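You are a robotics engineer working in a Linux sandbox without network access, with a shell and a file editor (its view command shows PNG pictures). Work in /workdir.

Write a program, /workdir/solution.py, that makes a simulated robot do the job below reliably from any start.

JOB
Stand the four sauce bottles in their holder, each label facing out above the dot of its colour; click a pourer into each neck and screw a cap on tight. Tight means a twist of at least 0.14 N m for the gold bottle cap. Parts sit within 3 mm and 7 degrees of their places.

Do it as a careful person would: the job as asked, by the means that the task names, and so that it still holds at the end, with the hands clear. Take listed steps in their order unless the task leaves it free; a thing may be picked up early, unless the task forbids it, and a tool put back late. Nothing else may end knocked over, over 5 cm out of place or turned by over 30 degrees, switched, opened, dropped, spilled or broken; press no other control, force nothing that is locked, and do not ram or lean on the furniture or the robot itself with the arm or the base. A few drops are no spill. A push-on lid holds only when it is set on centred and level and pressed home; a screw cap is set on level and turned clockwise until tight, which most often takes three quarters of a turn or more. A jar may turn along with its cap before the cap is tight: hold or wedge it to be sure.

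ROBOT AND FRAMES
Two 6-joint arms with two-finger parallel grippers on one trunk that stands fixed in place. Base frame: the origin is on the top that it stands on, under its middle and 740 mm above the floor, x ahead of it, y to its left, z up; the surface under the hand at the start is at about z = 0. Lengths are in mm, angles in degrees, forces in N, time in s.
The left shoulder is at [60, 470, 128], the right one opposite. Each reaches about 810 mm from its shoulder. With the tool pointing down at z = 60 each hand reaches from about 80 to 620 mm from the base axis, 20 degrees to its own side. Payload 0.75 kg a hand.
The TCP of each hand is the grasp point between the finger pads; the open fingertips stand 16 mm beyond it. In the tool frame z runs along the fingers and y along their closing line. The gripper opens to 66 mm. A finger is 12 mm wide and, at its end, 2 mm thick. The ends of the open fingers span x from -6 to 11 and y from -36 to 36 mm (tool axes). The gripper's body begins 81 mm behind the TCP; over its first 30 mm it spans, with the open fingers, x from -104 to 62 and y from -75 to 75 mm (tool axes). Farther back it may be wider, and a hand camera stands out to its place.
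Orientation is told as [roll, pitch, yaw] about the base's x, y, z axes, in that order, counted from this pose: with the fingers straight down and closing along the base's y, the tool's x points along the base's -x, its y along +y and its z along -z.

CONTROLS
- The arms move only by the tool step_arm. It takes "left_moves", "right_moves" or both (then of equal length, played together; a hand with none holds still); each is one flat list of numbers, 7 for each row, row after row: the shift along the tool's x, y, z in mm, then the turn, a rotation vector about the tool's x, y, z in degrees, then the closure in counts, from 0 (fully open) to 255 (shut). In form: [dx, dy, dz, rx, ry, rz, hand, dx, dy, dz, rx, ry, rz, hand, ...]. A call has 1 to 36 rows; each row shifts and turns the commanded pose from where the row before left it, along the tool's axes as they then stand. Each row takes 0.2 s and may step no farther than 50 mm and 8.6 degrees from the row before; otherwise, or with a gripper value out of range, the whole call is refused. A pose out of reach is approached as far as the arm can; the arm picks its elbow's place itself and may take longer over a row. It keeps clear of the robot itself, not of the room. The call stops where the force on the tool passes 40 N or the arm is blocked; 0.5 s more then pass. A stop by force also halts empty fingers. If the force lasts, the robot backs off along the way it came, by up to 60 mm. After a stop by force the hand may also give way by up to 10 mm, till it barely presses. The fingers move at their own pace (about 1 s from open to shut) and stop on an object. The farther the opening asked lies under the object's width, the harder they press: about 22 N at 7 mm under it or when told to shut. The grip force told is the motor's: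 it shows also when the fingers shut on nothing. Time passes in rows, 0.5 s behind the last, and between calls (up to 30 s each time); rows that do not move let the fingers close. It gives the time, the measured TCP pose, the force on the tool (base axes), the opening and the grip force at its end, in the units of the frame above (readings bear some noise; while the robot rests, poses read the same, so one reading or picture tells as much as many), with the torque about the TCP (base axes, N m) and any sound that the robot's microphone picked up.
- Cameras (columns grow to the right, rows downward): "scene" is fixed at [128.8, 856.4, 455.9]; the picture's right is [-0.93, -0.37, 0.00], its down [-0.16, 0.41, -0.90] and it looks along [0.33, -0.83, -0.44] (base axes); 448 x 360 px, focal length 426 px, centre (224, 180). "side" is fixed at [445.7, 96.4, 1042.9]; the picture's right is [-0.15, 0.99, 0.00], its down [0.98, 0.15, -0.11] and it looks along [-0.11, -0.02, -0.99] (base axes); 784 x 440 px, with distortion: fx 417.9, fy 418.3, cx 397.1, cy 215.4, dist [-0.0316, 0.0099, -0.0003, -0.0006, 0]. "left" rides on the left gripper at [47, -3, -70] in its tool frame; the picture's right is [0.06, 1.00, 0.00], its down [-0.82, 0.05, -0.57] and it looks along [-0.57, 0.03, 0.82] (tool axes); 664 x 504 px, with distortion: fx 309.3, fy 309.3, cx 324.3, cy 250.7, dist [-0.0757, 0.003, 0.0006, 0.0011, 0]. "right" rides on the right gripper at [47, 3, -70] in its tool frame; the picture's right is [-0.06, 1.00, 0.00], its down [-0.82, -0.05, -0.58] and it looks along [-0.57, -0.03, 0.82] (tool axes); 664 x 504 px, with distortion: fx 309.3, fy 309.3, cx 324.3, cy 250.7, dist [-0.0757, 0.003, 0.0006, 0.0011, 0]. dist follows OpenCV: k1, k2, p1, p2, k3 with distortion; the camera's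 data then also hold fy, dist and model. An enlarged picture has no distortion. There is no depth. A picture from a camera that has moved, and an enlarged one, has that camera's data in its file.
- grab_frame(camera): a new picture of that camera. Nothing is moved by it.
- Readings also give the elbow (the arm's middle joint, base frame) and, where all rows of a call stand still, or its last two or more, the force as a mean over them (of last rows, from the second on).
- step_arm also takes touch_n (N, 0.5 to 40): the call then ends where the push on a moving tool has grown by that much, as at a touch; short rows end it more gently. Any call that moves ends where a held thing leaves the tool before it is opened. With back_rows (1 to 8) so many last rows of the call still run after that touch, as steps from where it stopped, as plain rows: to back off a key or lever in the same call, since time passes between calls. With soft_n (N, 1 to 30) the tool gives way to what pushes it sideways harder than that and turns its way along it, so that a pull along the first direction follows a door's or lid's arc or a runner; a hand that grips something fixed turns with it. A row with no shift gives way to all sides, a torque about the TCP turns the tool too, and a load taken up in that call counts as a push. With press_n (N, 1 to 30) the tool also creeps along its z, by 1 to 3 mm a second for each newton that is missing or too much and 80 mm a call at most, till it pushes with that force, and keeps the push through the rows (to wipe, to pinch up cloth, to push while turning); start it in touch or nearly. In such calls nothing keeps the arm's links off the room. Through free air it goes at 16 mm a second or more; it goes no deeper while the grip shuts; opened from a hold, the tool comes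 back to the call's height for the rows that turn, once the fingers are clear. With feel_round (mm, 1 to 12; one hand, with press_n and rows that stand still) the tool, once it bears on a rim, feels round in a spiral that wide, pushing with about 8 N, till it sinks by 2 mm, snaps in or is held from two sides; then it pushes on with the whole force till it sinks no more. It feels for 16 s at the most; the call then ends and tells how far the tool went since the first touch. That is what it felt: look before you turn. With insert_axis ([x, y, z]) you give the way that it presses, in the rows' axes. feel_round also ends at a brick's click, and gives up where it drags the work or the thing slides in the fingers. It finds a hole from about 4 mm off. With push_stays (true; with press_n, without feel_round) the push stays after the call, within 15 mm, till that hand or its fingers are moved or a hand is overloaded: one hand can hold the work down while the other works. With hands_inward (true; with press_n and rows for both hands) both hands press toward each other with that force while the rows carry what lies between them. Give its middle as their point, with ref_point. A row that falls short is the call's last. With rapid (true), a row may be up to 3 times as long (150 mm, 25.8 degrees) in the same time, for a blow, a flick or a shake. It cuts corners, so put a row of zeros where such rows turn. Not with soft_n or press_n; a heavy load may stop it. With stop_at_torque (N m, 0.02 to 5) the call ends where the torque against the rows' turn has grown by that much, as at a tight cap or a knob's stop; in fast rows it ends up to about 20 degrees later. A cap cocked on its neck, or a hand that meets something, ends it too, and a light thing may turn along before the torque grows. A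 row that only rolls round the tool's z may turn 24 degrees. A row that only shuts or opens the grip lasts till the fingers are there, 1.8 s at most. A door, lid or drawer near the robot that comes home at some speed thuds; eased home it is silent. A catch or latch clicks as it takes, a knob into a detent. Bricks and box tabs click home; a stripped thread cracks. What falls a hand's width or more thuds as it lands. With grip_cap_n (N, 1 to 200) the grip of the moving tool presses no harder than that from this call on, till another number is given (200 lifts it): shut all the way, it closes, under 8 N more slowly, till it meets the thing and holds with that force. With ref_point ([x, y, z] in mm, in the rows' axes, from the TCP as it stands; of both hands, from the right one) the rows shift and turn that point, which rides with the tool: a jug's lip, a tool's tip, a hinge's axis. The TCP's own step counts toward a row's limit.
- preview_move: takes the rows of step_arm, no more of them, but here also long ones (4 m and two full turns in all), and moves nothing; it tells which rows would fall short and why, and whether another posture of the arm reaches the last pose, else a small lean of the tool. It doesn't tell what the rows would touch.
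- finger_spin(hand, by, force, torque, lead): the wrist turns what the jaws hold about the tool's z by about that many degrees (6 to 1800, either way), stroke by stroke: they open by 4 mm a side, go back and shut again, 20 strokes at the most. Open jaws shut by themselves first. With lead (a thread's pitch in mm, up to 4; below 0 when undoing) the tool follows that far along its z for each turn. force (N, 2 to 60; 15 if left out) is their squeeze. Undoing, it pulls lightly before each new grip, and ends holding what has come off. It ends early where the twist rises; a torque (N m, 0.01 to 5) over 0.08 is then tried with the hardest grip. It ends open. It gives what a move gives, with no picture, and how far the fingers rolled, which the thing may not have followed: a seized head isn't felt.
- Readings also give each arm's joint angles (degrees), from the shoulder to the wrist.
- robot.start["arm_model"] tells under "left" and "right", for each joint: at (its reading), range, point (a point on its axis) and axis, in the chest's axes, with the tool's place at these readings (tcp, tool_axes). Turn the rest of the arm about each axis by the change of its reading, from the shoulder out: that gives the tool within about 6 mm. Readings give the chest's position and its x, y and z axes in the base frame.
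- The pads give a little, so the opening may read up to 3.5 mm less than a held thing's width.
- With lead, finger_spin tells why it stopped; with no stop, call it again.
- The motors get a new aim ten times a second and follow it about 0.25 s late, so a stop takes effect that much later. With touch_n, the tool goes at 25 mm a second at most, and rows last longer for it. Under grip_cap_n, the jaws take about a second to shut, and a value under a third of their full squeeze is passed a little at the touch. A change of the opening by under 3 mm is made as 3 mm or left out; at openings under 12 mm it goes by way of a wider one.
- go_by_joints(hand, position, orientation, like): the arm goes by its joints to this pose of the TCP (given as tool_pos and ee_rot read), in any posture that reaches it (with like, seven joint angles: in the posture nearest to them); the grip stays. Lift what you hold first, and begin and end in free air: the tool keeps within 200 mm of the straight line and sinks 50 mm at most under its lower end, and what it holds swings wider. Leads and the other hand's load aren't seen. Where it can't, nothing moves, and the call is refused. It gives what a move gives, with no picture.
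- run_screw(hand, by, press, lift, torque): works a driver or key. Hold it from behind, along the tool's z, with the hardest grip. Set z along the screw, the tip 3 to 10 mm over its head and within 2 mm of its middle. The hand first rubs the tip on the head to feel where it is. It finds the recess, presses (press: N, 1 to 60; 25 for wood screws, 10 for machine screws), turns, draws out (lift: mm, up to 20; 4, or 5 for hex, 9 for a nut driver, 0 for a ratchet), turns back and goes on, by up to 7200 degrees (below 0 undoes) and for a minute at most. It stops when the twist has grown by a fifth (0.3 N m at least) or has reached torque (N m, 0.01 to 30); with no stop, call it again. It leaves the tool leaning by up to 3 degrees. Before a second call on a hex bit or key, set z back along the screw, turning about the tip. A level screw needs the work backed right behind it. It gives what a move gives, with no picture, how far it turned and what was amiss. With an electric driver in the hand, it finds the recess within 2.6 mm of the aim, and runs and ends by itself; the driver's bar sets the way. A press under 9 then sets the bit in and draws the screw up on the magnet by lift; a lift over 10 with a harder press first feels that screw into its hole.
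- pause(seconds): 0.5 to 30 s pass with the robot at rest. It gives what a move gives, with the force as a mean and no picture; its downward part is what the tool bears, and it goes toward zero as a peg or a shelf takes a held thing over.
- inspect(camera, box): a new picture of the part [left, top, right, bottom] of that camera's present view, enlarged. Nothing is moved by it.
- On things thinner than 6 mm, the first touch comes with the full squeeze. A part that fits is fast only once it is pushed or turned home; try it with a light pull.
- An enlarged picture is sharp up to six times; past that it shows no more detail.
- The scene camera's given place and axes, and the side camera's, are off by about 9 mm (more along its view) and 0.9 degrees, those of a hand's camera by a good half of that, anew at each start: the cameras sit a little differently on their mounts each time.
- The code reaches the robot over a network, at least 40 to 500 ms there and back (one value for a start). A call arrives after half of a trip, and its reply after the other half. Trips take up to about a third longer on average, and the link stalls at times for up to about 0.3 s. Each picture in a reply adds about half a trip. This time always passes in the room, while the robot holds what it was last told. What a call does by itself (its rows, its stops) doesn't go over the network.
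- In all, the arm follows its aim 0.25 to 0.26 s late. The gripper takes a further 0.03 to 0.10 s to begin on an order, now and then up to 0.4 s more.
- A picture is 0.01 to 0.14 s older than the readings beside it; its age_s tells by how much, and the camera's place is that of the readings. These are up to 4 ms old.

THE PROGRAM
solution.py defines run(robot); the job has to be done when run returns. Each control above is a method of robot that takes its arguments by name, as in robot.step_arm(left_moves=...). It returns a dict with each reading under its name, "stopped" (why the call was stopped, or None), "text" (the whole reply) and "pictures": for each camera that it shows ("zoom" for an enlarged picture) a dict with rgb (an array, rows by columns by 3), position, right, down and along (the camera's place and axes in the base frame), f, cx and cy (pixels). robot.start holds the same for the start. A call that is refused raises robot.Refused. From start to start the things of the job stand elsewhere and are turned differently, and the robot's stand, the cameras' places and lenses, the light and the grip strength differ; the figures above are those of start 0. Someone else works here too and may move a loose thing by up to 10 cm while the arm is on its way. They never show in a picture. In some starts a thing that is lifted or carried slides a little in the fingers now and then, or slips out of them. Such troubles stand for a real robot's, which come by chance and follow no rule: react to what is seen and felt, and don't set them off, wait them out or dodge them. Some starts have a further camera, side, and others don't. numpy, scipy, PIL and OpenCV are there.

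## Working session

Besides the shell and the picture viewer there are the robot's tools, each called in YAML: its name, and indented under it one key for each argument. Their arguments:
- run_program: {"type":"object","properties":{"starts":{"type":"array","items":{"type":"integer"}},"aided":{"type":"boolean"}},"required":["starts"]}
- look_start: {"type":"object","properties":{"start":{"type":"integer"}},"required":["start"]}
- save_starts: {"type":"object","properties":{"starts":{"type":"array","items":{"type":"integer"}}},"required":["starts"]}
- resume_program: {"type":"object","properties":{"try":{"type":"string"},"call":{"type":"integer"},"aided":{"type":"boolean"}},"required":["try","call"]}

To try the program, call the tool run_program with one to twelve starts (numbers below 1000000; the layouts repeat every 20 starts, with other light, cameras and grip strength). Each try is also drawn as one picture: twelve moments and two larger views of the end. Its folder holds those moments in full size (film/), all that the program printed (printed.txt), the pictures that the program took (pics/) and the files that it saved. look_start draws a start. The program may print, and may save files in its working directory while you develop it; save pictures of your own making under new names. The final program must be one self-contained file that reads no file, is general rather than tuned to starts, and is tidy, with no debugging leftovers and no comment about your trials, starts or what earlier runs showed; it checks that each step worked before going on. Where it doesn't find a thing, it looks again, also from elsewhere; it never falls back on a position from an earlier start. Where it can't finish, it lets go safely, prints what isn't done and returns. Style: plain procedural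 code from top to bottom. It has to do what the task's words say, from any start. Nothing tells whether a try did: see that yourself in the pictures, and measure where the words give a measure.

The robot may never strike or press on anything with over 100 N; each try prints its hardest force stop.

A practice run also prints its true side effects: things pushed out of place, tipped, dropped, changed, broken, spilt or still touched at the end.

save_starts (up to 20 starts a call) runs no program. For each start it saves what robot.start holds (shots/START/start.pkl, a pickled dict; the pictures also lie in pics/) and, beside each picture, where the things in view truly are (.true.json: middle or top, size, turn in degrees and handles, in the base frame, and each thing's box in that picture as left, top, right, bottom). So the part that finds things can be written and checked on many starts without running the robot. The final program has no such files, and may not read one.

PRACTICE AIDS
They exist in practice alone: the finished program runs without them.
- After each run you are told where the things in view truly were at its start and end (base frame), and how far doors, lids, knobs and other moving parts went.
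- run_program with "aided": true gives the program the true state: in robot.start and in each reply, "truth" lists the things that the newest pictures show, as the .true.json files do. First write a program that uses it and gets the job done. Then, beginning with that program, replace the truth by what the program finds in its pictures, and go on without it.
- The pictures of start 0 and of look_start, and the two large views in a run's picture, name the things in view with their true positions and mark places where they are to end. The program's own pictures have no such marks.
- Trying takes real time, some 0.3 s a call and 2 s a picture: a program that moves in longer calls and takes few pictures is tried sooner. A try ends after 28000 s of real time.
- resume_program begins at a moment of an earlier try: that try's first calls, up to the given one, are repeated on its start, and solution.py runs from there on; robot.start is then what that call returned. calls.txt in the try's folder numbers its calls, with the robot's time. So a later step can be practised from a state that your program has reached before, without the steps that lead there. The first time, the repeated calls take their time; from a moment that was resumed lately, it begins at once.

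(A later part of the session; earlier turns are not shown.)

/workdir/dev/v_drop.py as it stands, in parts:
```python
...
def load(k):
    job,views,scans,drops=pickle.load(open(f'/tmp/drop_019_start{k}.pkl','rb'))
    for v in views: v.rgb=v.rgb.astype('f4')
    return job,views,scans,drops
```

```bash
cd /workdir && cat /tmp/calls.py; cat src/e_plan.py
```

```text
import pickle,sys,numpy as np
run,a,b=sys.argv[1],int(sys.argv[2]),int(sys.argv[3])
C=pickle.load(open(f'/workdir/runs/{run}/calls.pkl','rb'))
arm=sys.argv[4]
for c in C:
    if a<=c[0]<=b:
        r=c[3]
        if arm+'_tool_pos' in r:
            m=np.array(c[2].get(arm+'_moves',[])).reshape(-1,7)
            print(c[0],c[1][:4],len(m),m[:,:6].sum(0).round(0) if len(m) else '',r[arm+'_tool_pos'],r[arm+'_ee_rot'],'F',r[arm+'_force'],'w',r[arm+'_grip_width'],'t',r['clock'],str(r['stopped'])[:60] if r['stopped'] else '',r.get('heard',''),[v[:90] for k,v in r.items() if 'reach' in k])
        else:
            near=np.array([float(x) for x in sys.argv[5:7]])
            print(c[0],c[1],[(t['name'].split()[-1],t['centre'],t['tilt']) for t in r.get('truth') or [] if np.hypot(*(np.array(t['centre'][:2])-near))<40 and 'holder' not in t['name']])


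# ---------------------------------------------------------------- planning grips

# For each kind: the fingertips' height above its foot, its place along the tool's x, the openings that tell it is held,
# the opening to come down with, and how far above the grip the first and the last look are taken.
HOLDS = {'bottle': Record(height=50, ahead=3., widths=(38, 48), opening=57, far=110, near=62),
         'cap': Record(height=13, ahead=1., widths=(27.5, 36.5), opening=52, far=110, near=32),
         'pourer': Record(height=14, ahead=2.5, widths=(8, 17), opening=34, far=110, near=28),
         'fallen bottle': Record(height=15, ahead=3., widths=(38, 58), opening=62, far=110, near=45),
         'fallen cap': Record(height=10.5, ahead=3., widths=(27.5, 40), opening=54, far=110, near=35),
         'fallen pourer': Record(height=6.5, ahead=3., widths=(14, 30), opening=44, far=110, near=30),
         'holder': Record(height=16, ahead=3., widths=(25, 34), opening=46, far=130, near=40),
         'filled holder': Record(height=62, ahead=3., widths=(38, 50), opening=62, far=150, near=100)}
LEANS = np.array(sorted(range(-49, 50, 7), key=abs)) * DEG
# The height of each part's foot when it is in its place.
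SEATS = {'bottle': POCKET_FLOOR, 'pourer': 105., 'cap': 100.}
UPRIGHT_REACH = 550.


def make_grip(kind, lean=0., quarter=0, along=0.):
    """A way to hold a thing, told as the pose of its foot in the tool's axes."""
    hold, R = HOLDS[kind], downward(quarter * np.pi / 2, lean)
    return Record(p=[hold.ahead, 0, 11] - R.T @ [along, 0, hold.height * (1 + abs(np.sin(lean)) / 5) + 5], R=R.T)


def hand_pose(grip, p, yaw):
    """Where the tool is when the thing that it holds stands at p, turned by yaw."""
    R = about_z(yaw) @ grip.R.T
    return p - R @ grip.p, R


def way_down(arm, grip, p, yaw, back=0.):
    """Readings from travelling height down to back short of a grip, or None if that is out of reach."""
    at, R = hand_pose(grip, p, yaw)
    if joints_for(arm, at, R) is None:
        return None
    end = at - R[:, 2] * back
    lowest = (end + np.vstack([hand_points(66), load_points(arm)]) @ R.T)[:, 2].min()
    return straight(arm, end + UP * max(TRAVEL_HEIGHT - lowest, 1), end, R, 28 * DEG)


def rate_grip(job, arm, kind, grip, p, yaw, spare):
    """What it costs to have the hand at this grip; infinite if it cannot be there."""
    at, R = hand_pose(grip, p, yaw)
    q, hold, floor = joints_for(arm, at, R), HOLDS[kind], (at + HAND_BODY @ R.T)[:, 2].min() - 10
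    if q is None or floor < 1 or abs(q[5]) > JOINT_HIGH[5] - 8 * DEG or joints_for(arm, at + UP * 25, R) is None:
        return np.inf
    ways = way_down(arm, grip, p, yaw), way_down(arm, grip, p, yaw, hold.far)
    if ways[0] is None or ways[1] is None:
        return np.inf
    approach = subdivide([ways[1][-1], q], 3 * DEG)
    room = min(room_along(job, arm, [*ways[0], *approach], hold.opening, spare), room_along(job, arm, ways[1], 66, spare), floor,
               gap_to(make_thing('shoulder', arm.shoulder * [1, 1, 0]), at + HAND_FLANKS @ R.T).min() - 34)
    limits = np.minimum(q - JOINT_LOW, JOINT_HIGH - q)[[0, 2, 4]].min()
    failures = sum(abs(q - old).max() < 20 * DEG for old in arm.failed)
    return np.inf if room < 1 else 60 / min(room, 30) + abs(q[5]) / 2 + 6 / (1 + limits / DEG) + 4 * failures


def best_yaw(job, arm, kind, grip, p, spare):
    return min((rate_grip(job, arm, kind, grip, p, yaw, spare), yaw) for yaw in ALL_ROUND)


def ways_to_pick(job, arm, thing, lean):
    """The ways for an arm to take a thing with this lean, the cheapest first."""
    if apart(thing.p, arm.shoulder) > 610 + WRIST_TO_TCP * abs(np.sin(lean)):
        return []
    quarters, yaws = ([0], ALL_ROUND) if thing.round else (range(0, 4, 1 if thing.kind == 'bottle' else 2), [thing.yaw])
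    ways = [Record(arm=arm, thing=thing, grip=make_grip(thing.kind, lean, quarter), yaw=yaw)
            for quarter, yaw in product(quarters, yaws)]
    for way in ways:
        way.cost = rate_grip(job, arm, thing.kind, way.grip, thing.p, way.yaw, [thing])
    return sorted((way for way in ways if way.cost < np.inf), key=lambda way: way.cost)


def slack(arm, points):
    """How far places lie inside the part of the table over which the arm can point straight down."""
    x, y = np.moveaxis((points - arm.shoulder - arm.foot_error)[..., :2], -1, 0)
    distance, waist = np.hypot(x, y), abs(np.arctan2(y, x) - arm.joint_errors[0])
    return np.min([UPRIGHT_REACH - distance, (JOINT_HIGH[0] - waist) * distance, distance - 190], 0)


def slot_place(job, slot, kind):
    return job.holder.p + heading(job.holder.yaw) * slot.x + UP * SEATS[kind]


def holder_slack(job):
    """How far the least reachable slot lies inside an arm's upright reach."""
    return min(max(slack(arm, slot_place(job, slot, 'cap')) for arm in job.arms) for slot in job.slots)


def arms_for(job, slot):
    """The arms that can work at a slot, leaving out one that is at full stretch if the other is not."""
    slacks = np.array([slack(arm, slot_place(job, slot, 'cap')) for arm in job.arms])
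    return [arm for arm, own in zip(job.arms, slacks) if own >= min(slacks.max(), 20)]


def plan_direct(job, thing, slot):
    """The cheapest way to take a part from straight above and bring it to a slot, or None."""
    ways = [way for arm in arms_for(job, slot) for way in ways_to_pick(job, arm, thing, 0.)]
    if thing.kind == 'bottle':
        for way in ways:
            way.cost += rate_grip(job, way.arm, 'bottle', way.grip, slot_place(job, slot, 'bottle'), job.holder.yaw, [thing]) / 3
    return min((way for way in ways if way.cost < np.inf), key=lambda way: way.cost, default=None)


def free_spots(job, thing, takers, keep_clear=()):
    """Clear places on the table for a thing, in reach of one of the takers, and how far from ideal each is."""
    spots = GRID[::5, ::5].reshape(-1, 3)
    gaps = np.min([gap_to(other, spots + UP * 10) for other in (*job.things, *keep_clear) if other is not thing], 0)
    slacks = np.max([slack(taker, spots) for taker in takers], 0)
    keep = (gaps > 42) & (slacks > 0) & (spots[:, 0] > 130) & (spots[:, 0] < 500) & (abs(spots[:, 1]) < 420)
    return spots[keep], (2 * np.maximum(75 - gaps, 0) + np.maximum(25 - slacks, 0))[keep]


def plan_spot(job, arm, thing, grip, spots, flaws):
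    """The best of these spots to set a thing down on with this grip, and its yaw there; or None."""
    distances = np.linalg.norm((spots - arm.shoulder)[:, :2], axis=1)
    span = 580 + WRIST_TO_TCP * np.hypot(*grip.R[2, :2])
    flaws = flaws + np.maximum(distances - span + 60, 0) + np.linalg.norm(spots - thing.p, axis=1) / 10
    order = [k for k in np.argsort(flaws) if distances[k] < span and abs(bearing(spots[k] - arm.shoulder)) < 72 * DEG]
    for k in order[:60:4]:
        cost, yaw = best_yaw(job, arm, thing.kind, grip, spots[k], [thing])
        if cost < 9:
            return spots[k], yaw
    return None


def plan_relay(job, thing, takers, keep_clear):
    """A way to take a thing, and a spot and yaw to set it down at for one of the takers."""
    spots, flaws = free_spots(job, thing, takers, keep_clear)
    elsewhere = np.linalg.norm(spots - thing.p, axis=1) > 35
    ways = [(way.cost + 7 * abs(lean), way) for lean, arm in product(LEANS, job.arms)
            for way in ways_to_pick(job, arm, thing, lean)[:1]]
    for _, way in sorted(ways, key=lambda item: item[0]):
        found = plan_spot(job, way.arm, thing, way.grip, spots[elsewhere], flaws[elsewhere])
        if found:
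            return way, *found
    return None


def swung(grip, thing):
    """The grip on a fallen part, told for when it is swung so far toward upright that it settles nearer to it."""
    angle = min(thing.tilt, 90 if thing.upright == 'bottle' else 70) * DEG
    shape, rest = SHAPES[thing.upright], thing.tilt * DEG - angle
    R, height = grip.R @ about_y(angle), shape[-1][3] / 2 * abs(np.cos(rest)) + shape[0][0] * np.sin(rest)
    return Record(p=grip.p + grip.R[:, 2] * thing.height - R[:, 2] * height, R=R)


def plan_raising(job, thing):
    """A way to take a fallen part, and the grip, spot and yaw to put it down with; or None.

    Where no hand can swing it up as it lies, it is first laid where one can.
    """
    spots, flaws = free_spots(job, thing, job.arms)
    ways = sorted((way for lean, arm in product(LEANS, job.arms) for way in ways_to_pick(job, arm, thing, lean)[:2]),
                  key=lambda way: way.cost)
    for way in ways:
        grip = swung(way.grip, thing)
        found = grip.R[2, 2] < -.64 and plan_spot(job, way.arm, thing, grip, spots, flaws)
        if found:
            return way, grip, *found
    leaning = make_grip(thing.kind, 42 * DEG)
    for k, yaw in product(np.argsort(flaws + np.linalg.norm(spots - thing.p, axis=1) / 10)[:200:8], ALL_ROUND):
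        if min(rate_grip(job, taker, thing.kind, leaning, spots[k], yaw, [thing]) for taker in job.arms) < 12:
            for way in ways[:4]:
                if rate_grip(job, way.arm, thing.kind, way.grip, spots[k], yaw, [thing]) < 9:
                    return way, way.grip, spots[k], yaw
    return None


def holder_stations(holder, shift, turned):
    """The holder at a few points of a move."""
    return [make_thing('holder', holder.p + shift * share, holder.yaw + turned * share) for share in (.2, .4, .6, .8, 1)]


def plan_holder(job):
    """Where the holder should stand so that a hand can turn over each slot, as near as may be to where it is.

    Gives the holder at a few points of its way there, or nothing if it may stay.
    """
    holder = job.holder
    moves = np.array(list(product(np.arange(-140, 141, 5), np.arange(-140, 141, 5), np.arange(-45, 46, 3) * DEG)))
    along = np.column_stack([np.cos(holder.yaw + moves[:, 2]), np.sin(holder.yaw + moves[:, 2]), 0 * moves[:, 2]])
    slots = (holder.p + moves * [1, 1, 0])[:, None] + along[:, None] * np.array(POCKETS)[:, None]
    fixed = [thing for thing in job.things if thing.kind in ('post', 'leaflet')]
    slacks = np.min([np.max([slack(arm, slots) for arm in job.arms], 0)]
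                    + [gap_to(thing, slots.reshape(-1, 3) + UP * height).reshape(-1, 4) - need
                       for thing in fixed for height, need in ((20, 35), (215, 100))], (0, 2))
    size = np.hypot(np.hypot(*moves.T[:2]) / 45, moves[:, 2] / (27 * DEG))
    if slacks[size.argmin()] > 7:
        return []
    costs = size + 2 * np.maximum(size - 1, 0) + np.maximum(22 - slacks, 0) / 15 + 100 * (slacks < 12)
    best = (np.inf,)
    for k in np.argsort(costs)[:400]:
        way = holder_stations(holder, moves[k] * [1, 1, 0], moves[k, 2])
        best = min(best, (costs[k] + .4 * len(in_the_way(job, way)), k, way))
    return best[2]


def in_the_way(job, way):
    """The loose parts that the holder would brush on its way."""
    return [thing for thing in job.things if thing.kind in SEATS
            and room_for(thing.p[None] + 10 * UP, way) < SHAPES[thing.kind][0][0] * 1.3 + 4
            and room_for(thing.p[None] + 10 * UP, way) < gap_to(job.holder, thing.p[None] + 10 * UP)[0] - 1]


def plan_holder_grip(job, goal):
    """A way to take the holder by a wall between two pockets, or by a bottle, and bring it to its goal; or None."""
    holder, filled, ways = job.holder, [slot.x for slot in job.slots if slot.parts], []
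    holder.kind, quarters, places = ('filled holder', (0, 2), filled) if filled else ('holder', (1, 3), (0, -74, 74))
    moving = [holder] + [thing for thing in job.things if on_holder(job, thing)]
    for arm, lean, quarter, along in product(job.arms, LEANS[:7], quarters, places):
        grip = make_grip(holder.kind, lean, quarter, along)
        cost = sum(rate_grip(job, arm, holder.kind, grip, at.p, at.yaw, spare) for at, spare in ((holder, [holder]), (goal, moving)))
        rolls = [inverse(arm, *hand_pose(grip, at.p, at.yaw))[5] for at in (holder, goal)]
        if cost < np.inf and abs(rolls[0] - rolls[1]) < np.pi:
            ways.append(Record(arm=arm, thing=holder, grip=grip, yaw=holder.yaw, cost=cost + abs(lean) * 20 + abs(along) / 15))
    return min(ways, key=lambda way: way.cost, default=None)


def plan_return(job):
    """A way to bring the holder back to where it stood, or as near to there as a hand gets, and its stations."""
    shift, turned = (job.home.p - job.holder.p) * [1, 1, 0], wrap(job.home.yaw - job.holder.yaw)
    for share in (1, .75, .5):
        stations = holder_stations(job.holder, shift * share, turned * share)
        way = plan_holder_grip(job, stations[-1])
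        if way:
            return way, stations
    raise Trouble('no way was found to put the holder back')
```

```bash
cd /workdir && python3 /tmp/calls.py 031_start173 488 499 right 190 -50 | cut -c1-260; echo; python3 /tmp/calls.py 031_start171 134 147 right 335 -78| cut -c1-260; python3 - <<'E'
import pickle
for run,n in (('031_start173',490),('031_start173',493),('031_start173',496),('031_start173',498),('031_start171',136),('031_start171',140),('031_start171',144),('031_start171',146)):
    C=pickle.load(open(f'/workdir/runs/{run}/calls.pkl','rb'))
    for c in C:
        if c[0]==n: print(run,n,[(t['name'][:5],t['centre'],t['yaw'],t['tilt']) for t in c[3].get('truth') or [] if 'holder' in t['name'] or 'bottle' in t['name'] and t['centre'][2]>70])
E
head -3 runs/031_start171/say.txt | cut -c1-200
```

```text
488 step 13 [   6.    3. -175.   -0.  -11.   -1.] [547.3, -238.4, 216.4] [2.7, -5.8, 25.1] F [-0.7, -0.2, -8.3] w 42.5 t 1069.3   []
489 step 12 [218. 262.  23.  -1.  12.  -9.] [230.4, -118.9, 219.5] [2.1, 3.7, 34.9] F [7.6, 13.3, 3.2] w 42.5 t 1072.6   []
490 grab_frame []
491 step 7 [-9. 74. 74.  1.  2. -0.] [188.5, -55.0, 162.8] [1.7, 3.8, 34.7] F [0.8, 2.0, 2.7] w 42.5 t 1075.8   []
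492 step 8 [-3. -2. 44.  0. -0.  0.] [188.2, -53.3, 117.9] [1.7, 3.9, 34.7] F [0.0, -0.3, 2.6] w 42.5 t 1078.3   []
493 grab_frame [('bottle', [184.0, -50.0, 101.0], 1)]
494 step 5 [-6. -6.  6. -0. -1.  1.] [196.1, -55.2, 111.4] [2.0, 3.4, 33.6] F [0.9, 4.2, 2.5] w 42.5 t 1080.9   []
495 step 7 [ 5.  8. 34.  0.  0. -1.] [194.8, -52.6, 97.3] [2.5, 1.7, 33.7] F [4.3, -8.6, 25.6] w 42.5 t 1083.1   []
496 grab_frame [('bottle', [190.0, -49.0, 82.0], 6)]
497 step 10 [0. 0. 0. 0. 0. 0.] [187.5, -57.5, 95.5] [1.7, 2.4, 33.8] F [4.4, -11.9, 3.1] w 42.9 t 1096.5   []
498 grab_frame [('bottle', [184.0, -54.0, 81.0], 8)]
499 step 10 [   2.    5. -131.    1.    1.   -0.] [178.3, -53.6, 219.3] [0.7, 4.7, 34.7] F [-5.0, -13.9, -9.9] w 42.5 t 1102.0   []

134 step 13 [   9.   16. -181.  -12.   -8.   -2.] [238.9, 57.0, 235.3] [12.9, -2.4, 13.6] F [6.6, 18.2, 4.2] w 42.6 t 292.7   []
135 step 8 [ -73. -208.  -10.   11.    4.   28.] [314.5, -147.6, 220.1] [1.9, 5.2, -13.2] F [11.4, 14.0, 4.2] w 42.6 t 295.1   []
136 grab_frame []
137 step 4 [-1.  3. -6.  2.  1. -0.] [315.8, -148.8, 238.2] [1.9, 5.2, -13.3] F [-11.7, -11.4, -10.8] w 42.6 t 297.2   []
138 step 7 [-1. 69. 85.  0.  0.  0.] [329.1, -74.8, 161.2] [2.1, 5.3, -13.7] F [3.2, 2.4, 2.8] w 42.6 t 299.3   []
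139 step 8 [-8. -4. 44.  0. -1.  1.] [331.6, -74.6, 116.7] [1.9, 5.1, -14.3] F [2.4, 2.9, 2.8] w 42.6 t 301.6   []
140 grab_frame [('bottle', [331.0, -73.0, 96.0], 1)]
141 step 4 [ 3. -2. -0.  0.  1.  0.] [329.4, -77.0, 113.3] [1.0, 5.6, -14.4] F [-7.3, -8.9, -4.0] w 42.6 t 303.4   []
142 step 4 [-1.  3. -0. -1. -0. -0.] [330.7, -75.0, 113.1] [1.5, 5.5, -14.4] F [-2.8, -3.8, -0.9] w 42.6 t 304.9   []
143 step 7 [-2. -3. 38.  0. -0.  1.] [332.5, -74.1, 103.1] [3.5, 4.2, -14.8] F [1.2, -1.3, 31.9] w 42.5 t 307.0   []
144 grab_frame [('bottle', [332.0, -71.0, 83.0], 1)]
145 step 10 [0. 0. 0. 0. 0. 0.] [332.2, -76.8, 99.7] [2.9, 4.3, -15.8] F [-2.3, -3.3, -1.9] w 42.5 t 316.2 stopped in row 10 (right hand): it sank and bears again, or   []
146 grab_frame [('bottle', [332.0, -74.0, 80.0], 2)]
147 step 10 [   9.   11. -132.    1.    0.   -3.] [331.1, -76.9, 233.3] [2.7, 4.5, -13.0] F [-12.7, -17.0, -13.7] w 42.5 t 319.9   []
031_start173 490 [('oak b', [286.0, 8.0, 16.0], 31.0, 0), ('choco', [226.0, -116.0, 204.0], 33.0, 1)]
031_start173 493 [('oak b', [286.0, 8.0, 16.0], 31.0, 0), ('choco', [184.0, -50.0, 101.0], 33.0, 1)]
031_start173 496 [('oak b', [286.0, 8.0, 16.0], 31.0, 0), ('choco', [190.0, -49.0, 82.0], 31.0, 6)]
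031_start173 498 [('oak b', [286.0, 8.0, 16.0], 31.0, 0), ('choco', [184.0, -54.0, 81.0], 31.0, 8)]
031_start171 136 [('oak b', [294.0, -69.0, 16.0], 170.0, 0), ('raspb', [316.0, -147.0, 200.0], 170.0, 1)]
031_start171 140 [('oak b', [294.0, -69.0, 16.0], 170.0, 0), ('raspb', [331.0, -73.0, 96.0], 170.0, 1)]
031_start171 144 [('oak b', [294.0, -69.0, 16.0], 170.0, 0), ('raspb', [332.0, -71.0, 83.0], 170.0, 1)]
031_start171 146 [('oak b', [294.0, -69.0, 16.0], 170.0, 0), ('raspb', [332.0, -74.0, 80.0], 169.0, 2)]
45 survey [296.66 -73.87   0.  ] 169.80 shift [ 2.66 -4.87  0.  ]
45 stock h(297,-74) l(501,-61) w(932,0) w(0,873) w(0,-920) b(393,155) b(441,-233) b(407,243) b(336,-451) p(169,338) p(288,155) p(617,243) p(454,176) c(328,-173) c(147,-254) c(270,-305) c(250,-237)
45 dots 169.80 [0 1 2 3]
```

```bash
cd /workdir && cat src/b_pic.py src/d1_fit.py
```

```text
# ---------------------------------------------------------------- pictures

def camera_axes(picture):
    u, _, vt = np.linalg.svd(np.column_stack([picture['right'], picture['down'], picture['along']]))
    return u @ vt


def make_view(arm, picture):
    """A hand camera's picture, with colours relative to the table's."""
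    view = Record(arm=arm, q=arm.q.copy(), f=np.array([picture['f'], picture.get('fy', picture['f'])]),
                  centre=np.array([picture['cx'], picture['cy']]) - .5,
                  dist=np.array(picture.get('dist', np.zeros(5)), float))
    rgb = cv2.GaussianBlur(picture['rgb'].astype('f4'), (0, 0), .7) + 8
    red, blue = tints(rgb)
    if arm.table is None:
        green = (red < -.06) & (blue < -.05) & (blue > -.45) & (rgb[..., 1] > 45)
        arm.table = np.array([np.median(red[green]), 0, np.median(blue[green])], 'f4')
    table = np.hypot(red - arm.table[0], blue - arm.table[2]) < .08
    level = np.median(rgb[..., 1][table]) if table.mean() > .02 else np.median(rgb[..., 1])
    view.rgb = rgb / (level * np.exp(arm.table))
    place_view(view)
    return view


def place_view(view):
    p, R = tool_pose(view.arm, view.q)
    view.p, view.R = p + R @ view.arm.mount[0], R @ view.arm.mount[1]


def tints(rgb):
    return np.log(rgb[..., 0] / rgb[..., 1]), np.log(rgb[..., 2] / rgb[..., 1])


def to_pixels(view, local):
    """Pixels of points that are given in the camera's axes."""
    depth = np.maximum(local[..., 2], 1e-3)
    x, y = local[..., 0] / depth, local[..., 1] / depth
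    r2 = np.minimum(x * x + y * y, 4)
    k1, k2, p1, p2, k3 = view.dist
    radial = 1 + r2 * (k1 + r2 * (k2 + r2 * k3))
    bent = [x * radial + 2 * p1 * x * y + p2 * (r2 + 2 * x * x), y * radial + p1 * (r2 + 2 * y * y) + 2 * p2 * x * y]
    return np.stack(bent, -1) * view.f + view.centre


def project(view, points):
    return to_pixels(view, (points - view.p) @ view.R)


def sample(image, pixels):
    """The image at a two-dimensional array of pixels; NaN outside."""
    return cv2.remap(image, np.clip(pixels, -9, 9999).astype('f4'), None, cv2.INTER_LINEAR,
                     borderMode=cv2.BORDER_CONSTANT, borderValue=(np.nan,) * 3)


def is_table(rgb):
    return (np.hypot(*tints(rgb)) < .13) & (rgb[..., 1] > .4) & (rgb[..., 1] < 1.5)


def is_wood(rgb):
    red, blue = tints(rgb)
    return (red > .22) & (red < .95) & (blue > -.7) & (blue < 0) & (rgb[..., 1] > .2)


def is_white(rgb):
    red, blue = tints(rgb)
    return (red > .05) & (red < .5) & (blue > .03) & (blue < .5) & (rgb[..., 1] > 1.1)


def is_gold(rgb):
    red, blue = tints(rgb)
    return (red > .05) & (blue < -.3)


def is_anything(rgb):
    return rgb[..., 1] > 0


def is_dark(rgb):
    return rgb[..., 1] < .8


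def redder(inner, outer):
    return inner[..., 0] - inner[..., 1] - outer[..., 0] + outer[..., 1]


def brighter(inner, outer):
    return inner[..., 1] - outer[..., 1]


def darker(inner, outer):
    return outer[..., 1] - inner[..., 1]


# ---------------------------------------------------------------- fitting outlines

def line(start, end, count, look):
    """Outline points along a line; seen from the camera, the inside lies on its left."""
    start, end = np.array(start, float), np.array(end, float)
    points = start + np.outer(.06 + .88 * (np.arange(count) + .5) / count, end - start)
    return points, np.tile(unit(end - start), (count, 1)), look


def edge_frames(view, points, tangents):
    pixels = project(view, points)
    along = unit(project(view, points + tangents) - pixels)
    return pixels, along, np.column_stack([-along[:, 1], along[:, 0]])


def find_edges(view, points, tangents, look, width):
    """Seek an edge within width pixels of each point; gives its pixel (NaN if none) and normal.

    look holds a measure of the contrast across the edge and a test for either side.
    """
    contrast, inside, outside = look
    pixels, along, normal = edge_frames(view, points, tangents)
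    steps = np.arange(-width - 2, width + 2.1, .5)
    across = pixels[:, None] + normal[:, None] * steps[:, None]
    profile = sum(sample(view.rgb, across + along[:, None] * k) for k in (-1, 0, 1)) / 3
    fall = contrast(profile[:, 2:-4], profile[:, 4:-2])
    before, here, after = fall[:, :-2], fall[:, 1:-1], fall[:, 2:]
    good = (here >= before) & (here >= after) & (here > .04) & inside(profile[:, :-8]) & outside(profile[:, 8:])
    pick = np.arange(len(points)), np.where(good, here, 0).argmax(1)
    shift = steps[4:-4][pick[1]] + .25 * (before - after)[pick] / ((before - 2 * here + after)[pick] - 1e-9)
    return pixels + normal * np.where(good[pick], shift, np.nan)[:, None], normal


def fit_outline(view, outline, p, R, spread, widths):
    """Move a model from the pose p, R until its outline lies on the view's edges.

    spread tells how far it may shift and turn along its own axes. Gives None if too little is seen.
    """
    x, prior = np.zeros(6), np.diag(1 / np.maximum(spread, 1e-5) ** 2)
    for width in widths:
        at, axes = p + R @ x[:3], R @ turn(x[3:])
        parts = [part for part in outline(axes.T @ (view.p - at)) if len(part[0])]
        found = [find_edges(view, at + a @ axes.T, t @ axes.T, look, width) for a, t, look in parts]
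        points, pixels, normal = (np.vstack(items) for items in (list(zip(*parts))[0], *zip(*found)))
        seen = np.isfinite(pixels[:, 0])
        if seen.sum() < 8:
            return None
        points, pixels, normal = points[seen], pixels[seen], normal[seen]

        def misses(x):
            return ((project(view, p + (x[:3] + points @ turn(x[3:]).T) @ R.T) - pixels) * normal).sum(1)

        for _ in range(4):
            miss = misses(x)
            slope = np.array([misses(x + step) - miss for step in np.eye(6) * 1e-4]).T * 1e4
            weighted = slope.T * 4 / (1 + (6 * miss / width) ** 2)
            x = x - np.linalg.solve(weighted @ slope + prior, weighted @ miss + prior @ x)
    close = abs(misses(x)) < .35 * widths[-1]
    return Record(p=p + R @ x[:3], R=R @ turn(x[3:]), view=view, count=close.sum(), share=close.sum() / len(seen),
                  points=points[close], pixels=pixels[close], normal=normal[close])


HOLDER_HALF = np.array([155., 37.])
HOLDER_TOP = 32.
POCKETS = (-111., -37., 37., 111.)
POCKET_HALF = 22.3
POCKET_FLOOR = 10.


def sides(half_x, half_y, x=0.):
    """The sides of a rectangle, counterclockwise: start, end and outward direction."""
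    corners = np.array([[x - half_x, -half_y, 0], [x + half_x, -half_y, 0], [x + half_x, half_y, 0], [x - half_x, half_y, 0]])
    return [(a, b, np.cross(unit(b - a), UP)) for a, b in zip(corners, np.roll(corners, -1, 0))]


def holder_outline(eye):
    rim, crease, parts = (redder, is_wood, is_table), (brighter, is_wood, is_wood), []
    for a, b, out in sides(*HOLDER_HALF):
        count, facing = int(np.linalg.norm(b - a) / 5), (eye - a) @ out / eye[2]
        parts.append(line(a + UP * HOLDER_TOP * (facing < 0), b + UP * HOLDER_TOP * (facing < 0), count, rim))
        if facing > .15:
            parts.append(line(a + UP * HOLDER_TOP, b + UP * HOLDER_TOP, count, crease))
    for x in POCKETS:
        for a, b, out in sides(POCKET_HALF, POCKET_HALF, x):
            facing = (a - eye) @ out / eye[2]
            if .18 < facing < 1.5:
                parts.append(line(b + UP * 30, a + UP * 30, 8, crease))
                points, tangents, _ = line(a + UP * POCKET_FLOOR, b + UP * POCKET_FLOOR, 8, crease)
                mouth = points + (eye - points) * 22 / eye[2]
                open_to_view = abs((mouth - (a + b) / 2) @ tangents[0]) < POCKET_HALF - 3
                parts.append((points[open_to_view], tangents[open_to_view], crease))
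    return parts


def finger_outline(eye):
    """The edges of the open fingertips in the tool's axes."""
    look, parts = (darker, is_dark, is_anything), []
    for s in (-1, 1):
        near, far, outer = np.array([8., 33.2 * s, 16]), np.array([-1.7, 33.2 * s, 16]), np.array([8., 35.1 * s, 16])
        rise_far, rise_outer = np.array([-.29, .06 * s, -1]), np.array([.27, .2 * s, -1])
        for a, b in ((outer + 16 * rise_outer, outer + 3 * rise_outer), (near + [-1.5, 0, 0], far + [1.5, 0, 0]),
                     (far + 4 * rise_far, far + 30 * rise_far)):
            parts.append(line(*(a, b)[::s], 9, look))
    return parts


# ---------------------------------------------------------------- maps of the table

CELL = 3.
GRID = np.stack([*np.meshgrid(np.arange(-30, 790, CELL), np.arange(-640, 640, CELL), indexing='ij')], -1)
GRID = np.dstack([GRID, np.zeros(GRID.shape[:2])])


def from_above(view, height, grid=GRID):
    """The view laid onto the level plane at this height, one pixel to a cell of the grid."""
    return sample(view.rgb, project(view, grid + UP * height))


def stencil(size, cell, yaw=0.):
    """The coordinates of the cells round a middle one, along turned axes."""
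    x, y = (np.indices((2 * size + 1,) * 2) - size) * cell
    return x * np.cos(yaw) + y * np.sin(yaw), y * np.cos(yaw) - x * np.sin(yaw)


def stands_out(plan, inner, outer):
    """For each cell, the plan's mean under one stencil less its mean under the rest of another."""
    kernel = inner / inner.sum() - (outer & ~inner) / max((outer & ~inner).sum(), 1)
    return cv2.filter2D(plan.astype('f4'), -1, kernel.astype('f4'), borderType=cv2.BORDER_CONSTANT)


def votes(views, height, test, grid=GRID):
    """For each cell at this height, the share of the views in which it passes a colour test."""
    plans = np.array([from_above(view, height, grid) for view in views])
    return test(plans).sum(0) / np.maximum(np.isfinite(plans[..., 1]).sum(0), 1)


def spot_holder(views, doubt=1., least=90):
    """Seek a wooden bar with table all round; gives its fit in each view that shows at least so many edge points.

    doubt scales how far the views may err in height and tilt.
    """
    grid, best = GRID[::2, ::2], (.8 if len(views) == 1 else .5, None, None)
    wood = votes(views, HOLDER_TOP - 8, is_wood, grid) - votes(views, HOLDER_TOP - 8, is_table, grid)
    for yaw in np.arange(0, 180, 5) * DEG:
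        x, y = stencil(32, 2 * CELL, yaw)
        score = stands_out(wood, *((abs(x) < HOLDER_HALF[0] + rim) & (abs(y) < HOLDER_HALF[1] + rim) for rim in (0, 24)))
        if score.max() > best[0]:
            best = score.max(), grid.reshape(-1, 3)[score.argmax()], yaw
    if best[1] is None:
        return []
    spread = [30, 30, 20 * doubt, .1 * doubt, .1 * doubt, .1]
    fits = [fit_outline(view, holder_outline, best[1], about_z(best[2]), spread, (12, 8, 6, 4, 3, 2, 2)) for view in views]
    return [fit for fit in fits if fit and fit.count > least and fit.share > least / 260]


# ---------------------------------------------------------------- calibration

def spot_fingers(arm, views):
    """The fingertips' edges in a blend of views, where they alone never show the table's green."""
    blend, green = Record(**vars(views[0])), np.exp(arm.table) * [-.5, 1, -.5]
    shade = np.percentile([np.clip(view.rgb @ green / green.sum(), 0, 1.2) for view in views], 70, axis=0)
    blend.rgb = np.dstack([shade] * 3).astype('f4')
    blend.p, blend.R = arm.given_mount
    points, tangents = (np.vstack(items) for items in list(zip(*finger_outline(None)))[:2])
    inward = unit(np.cross(unit(blend.p - points), tangents))
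    shifts = np.array(list(product(np.arange(-21, 22, 1.5), np.arange(-15, 16, 1.5), np.arange(-18, 19, 3.))))
    inside, outside = (sample(blend.rgb, project(blend, shifts[:, None] + points + inward * s)) for s in (1.2, -1.2))
    shift = shifts[np.nansum((outside - inside)[..., 1], 1).argmax()]
    fit = fit_outline(blend, finger_outline, shift, np.eye(3), [5, 5, 8, .01, .01, .01], (8, 6, 4, 3, 2))
    return fit if fit and fit.share > .7 else None


def adjust_arms(arms, fits, fingers):
    """Find the joint and camera errors that bring all fits of the holder into one pose.

    Gives the holder's place and yaw.
    """
    yaw = bearing(max(fits, key=lambda fit: fit.count).R[:, 0])
    place = np.median([fit.p for fit in fits], 0)
    flips = [about_z(np.pi * (fit.R[:, 0] @ heading(yaw) < 0)) for fit in fits]
    spread = np.r_[np.array([1.5, .6, .6, 4, 3, 4, .5, .5, .5]) * DEG, 7, 7, 7, 4, 4, 3]

    def misses(x):
        for arm, own in zip(arms, x[3:].reshape(2, -1) * spread):
            arm.joint_errors, arm.foot_error = own[:6], own[12:]
            arm.mount = arm.given_mount[0] + own[9:12], turn(own[6:9]) @ arm.given_mount[1]
        at, axes, result = np.r_[place[:2] + x[:2] * 50, 0], about_z(yaw + x[2] * .1), []
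        for fit, flip in zip(fits, flips):
            place_view(fit.view)
            result.append(((project(fit.view, at + fit.points[::3] @ (axes @ flip).T) - fit.pixels[::3]) * fit.normal[::3]).sum(1))
        for arm, fit in zip(arms, fingers):
            if fit:
                fit.view.p, fit.view.R = arm.mount
                result.append(((project(fit.view, fit.points) - fit.pixels) * fit.normal).sum(1))
        return result

    x = np.zeros(3 + 2 * len(spread))
    for loss in ('soft_l1', 'cauchy'):
        x = least_squares(lambda x: np.concatenate(misses(x) + [x * .7]), x, loss=loss, f_scale=1.5, max_nfev=25).x
    misses(x)
    return np.r_[place[:2] + x[:2] * 50, 0], yaw + x[2] * .1



# ---------------------------------------------------------------- close looks

def contour(half, power, count):
    """Points round a circle (power 2) or a rounded square, with their outward directions."""
    angles = (np.arange(count) + .5) * 2 * np.pi / count
    rays = np.column_stack([np.cos(angles), np.sin(angles), 0 * angles])
    points = rays * half / (abs(rays) ** power).sum(1, keepdims=True) ** (1 / power)
    return points, unit(np.sign(rays) * abs(rays) ** (power - 1))


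def circle(radius, height, count, look, eye=UP, least=-2., most=2.):
    """A level circle, or the part of it whose outward direction faces an eye by between least and most."""
    points, out = contour(radius, 2, count)
    facing = out @ unit(eye * [1, 1, 0])
    keep = (facing > least) & (facing < most)
    return points[keep] + UP * height, np.cross(UP, out[keep]), look


def paler(inner, outer):
    return inner[..., 2] - outer[..., 2]


def deeper(inner, outer):
    return outer[..., 2] - inner[..., 2]


def yellower(inner, outer):
    return tints(outer)[1] - tints(inner)[1]


def shinier(inner, outer):
    return np.maximum(inner[..., 0] - outer[..., 0], yellower(inner, outer) / 2)


def dimmer(inner, outer):
    return np.log(outer[..., 1] / inner[..., 1])


def unlike(inner, outer):
    ratio = np.log(inner / outer)
    return np.linalg.norm(ratio - .9 * ratio.mean(-1, keepdims=True), axis=-1) * 1.5


PALE, DEEP, YELLOW, SHINY, DIM, UNLIKE = ((contrast, is_anything, is_anything) for contrast
                                          in (paler, deeper, yellower, shinier, dimmer, unlike))


def neck_outline(eye):
    return [circle(12.85, 104, 40, PALE), circle(9.45, 103, 30, DEEP), circle(16.15, 89.8, 40, PALE, eye, .1)]


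def pourer_outline(eye):
    return [circle(13, 10.6, 36, PALE), circle(3.3, 23, 20, DEEP)]


def cap_outline(eye):
    return [circle(15.7, 32, 48, SHINY), circle(16.2, 0, 40, YELLOW, eye, 20 / (1 + np.hypot(*eye[:2])))]


def held_neck_outline(eye):
    return neck_outline(eye) + [circle(16.15, 85.9, 40, PALE, eye, .4)]


def held_pourer_outline(eye):
    return [circle(13, 8.8, 56, UNLIKE, eye, .15), circle(3.38, 23, 28, DIM)]


def held_cap_outline(eye):
    return [circle(15.7, 31.7, 48, YELLOW, eye, most=-.2), circle(15.8, 31.7, 32, SHINY, eye, 0),
            circle(16.3, 0, 48, YELLOW, eye, .3)]


OUTLINES = {'bottle': neck_outline, 'pourer': pourer_outline, 'cap': cap_outline}
HELD_OUTLINES = {'bottle': held_neck_outline, 'pourer': held_pourer_outline, 'cap': held_cap_outline}
# How well an outline has to match to prove a part, and to follow one that is known to be there.
CLEAR_MATCH = {'bottle': .38, 'pourer': .7, 'cap': .55}
LEAST_MATCH = {'bottle': .24, 'pourer': .4, 'cap': .42}


def shows(view, points):
    return np.isfinite(sample(view.rgb, project(view, np.atleast_2d(points))[None])).all()


def shrunk(view, p):
    """The view scaled down, if need be, to three pixels for a mm at p."""
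    factor = 3 * np.linalg.norm(p - view.p) / view.f[0]
    if factor > .8:
        return view
    rgb = cv2.resize(view.rgb, None, fx=factor, fy=factor, interpolation=cv2.INTER_AREA)
    return Record(**{**vars(view), 'rgb': rgb, 'f': view.f * factor, 'centre': (view.centre + .5) * factor - .5})


def match(view, outline, places, R):
    """How well an outline lies on the view's edges at each of these places, from 0 to 1."""
    middle, scores = places.mean(0), []
    for points, tangents, (contrast, inside, outside) in outline(R.T @ (view.p - middle)):
        if len(points):
            normal = edge_frames(view, middle + points @ R.T, tangents @ R.T)[2]
            pixels = project(view, places[:, None] + points @ R.T)
            inner, outer = sample(view.rgb, pixels - 1.5 * normal), sample(view.rgb, pixels + 1.5 * normal)
            scores.append(np.clip(contrast(inner, outer) / .25, -.5, 1) * inside(inner) * outside(outer))
    return np.nan_to_num(np.hstack(scores)).mean(1)


def seek_outline(view, outline, p, R, reach, spread):
    """Seek an outline within reach of a pose, along the pose's axes, and fit it there."""
    step = max(1., np.linalg.norm(view.p - p) / 260)
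    places = p + np.array(list(product(*(np.arange(-(size // step), size // step + 1) * step for size in reach)))) @ R.T
    fit = fit_outline(view, outline, places[match(view, outline, places, R).argmax()], R, spread, (3, 2, 2))
    if fit:
        fit.score = match(view, outline, fit.p[None], fit.R)[0]
    return fit


def seek_part(view, kind, p, reach, rise=0.):
    """The fit of an upright part within reach of a place and within rise of its height, or None."""
    view = shrunk(view, p + UP * SHAPES[kind][-1][3])
    fit = seek_outline(view, OUTLINES[kind], p, np.eye(3), (reach, reach, rise * (rise > 3)), [3, 3, rise, 0, 0, 0])
    return fit if fit and fit.score > LEAST_MATCH[kind] else None


def seek_held(view, kind, pivot, R, foot, reach):
    """The fit of a held part that may have slid by up to reach or, if a bottle, swung about the closing line; or None.

    R has its z along the part and its y along the closing line; foot is told in these axes from the pivot.
    """
    def outline(eye):
        return [(foot + points, tangents, look) for points, tangents, look in HELD_OUTLINES[kind](eye - foot)]

    top = pivot + R @ (foot + UP * SHAPES[kind][-1][3])
    if unit(view.p - top) @ R[:, 2] < .25 or not shows(view, top):
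        return None
    view = shrunk(view, top)
    best = seek_outline(view, outline, pivot, R, (4, 1, reach), [3, .7, 3, 0, .003, 0])
    least = max(best.score + .15 if best else 0, .55)
    for tilt in np.r_[-9:0, 1:10] * 4 * DEG if kind == 'bottle' and least < .78 else ():
        fit = seek_outline(view, outline, pivot, R @ about_y(tilt), (5, 0, reach), [3, .7, 3, 0, .03, 0])
        if fit and fit.score > least:
            best, least = fit, fit.score
    return best if best and best.score > .4 else None


def bottle_yaw(views, p):
    """The yaw of a bottle but for quarter turns: the direction that most edges round its neck take."""
    x, y = stencil(64, .5)
    yaws, counts = np.arange(180) * .5 * DEG, np.zeros(180)
    for view in views:
        plan = np.log(sample(view.rgb, project(view, p + np.dstack([x, y, 72 + 0 * x]))))
        slope_x, slope_y = np.nan_to_num(np.gradient(cv2.GaussianBlur(plan, (0, 0), 1.2), axis=(0, 1)))
        eye, keep, angle = view.p - p, np.hypot(x, y) < 30, np.arctan2(slope_y, slope_x)
        for height, radius in ((88, 16.5), (96, 15), (104, 14)):
            scale = (eye[2] - 72) / (eye[2] - height)
            keep &= np.hypot(x - eye[0] * (1 - scale), y - eye[1] * (1 - scale)) > radius * scale
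        level = abs(np.cos(angle - np.arctan2(y - eye[1], x - eye[0])[..., None])) > .12
        weight = np.minimum(np.hypot(slope_x, slope_y), .08) ** 2 * keep[..., None] * level
        counts += np.bincount(np.round(angle / yaws[1]).astype(int).ravel() % 180, weight.ravel(), 180)
    return yaws[(np.exp(20 * np.cos(4 * (yaws[:, None] - yaws))) @ counts).argmax()]
```

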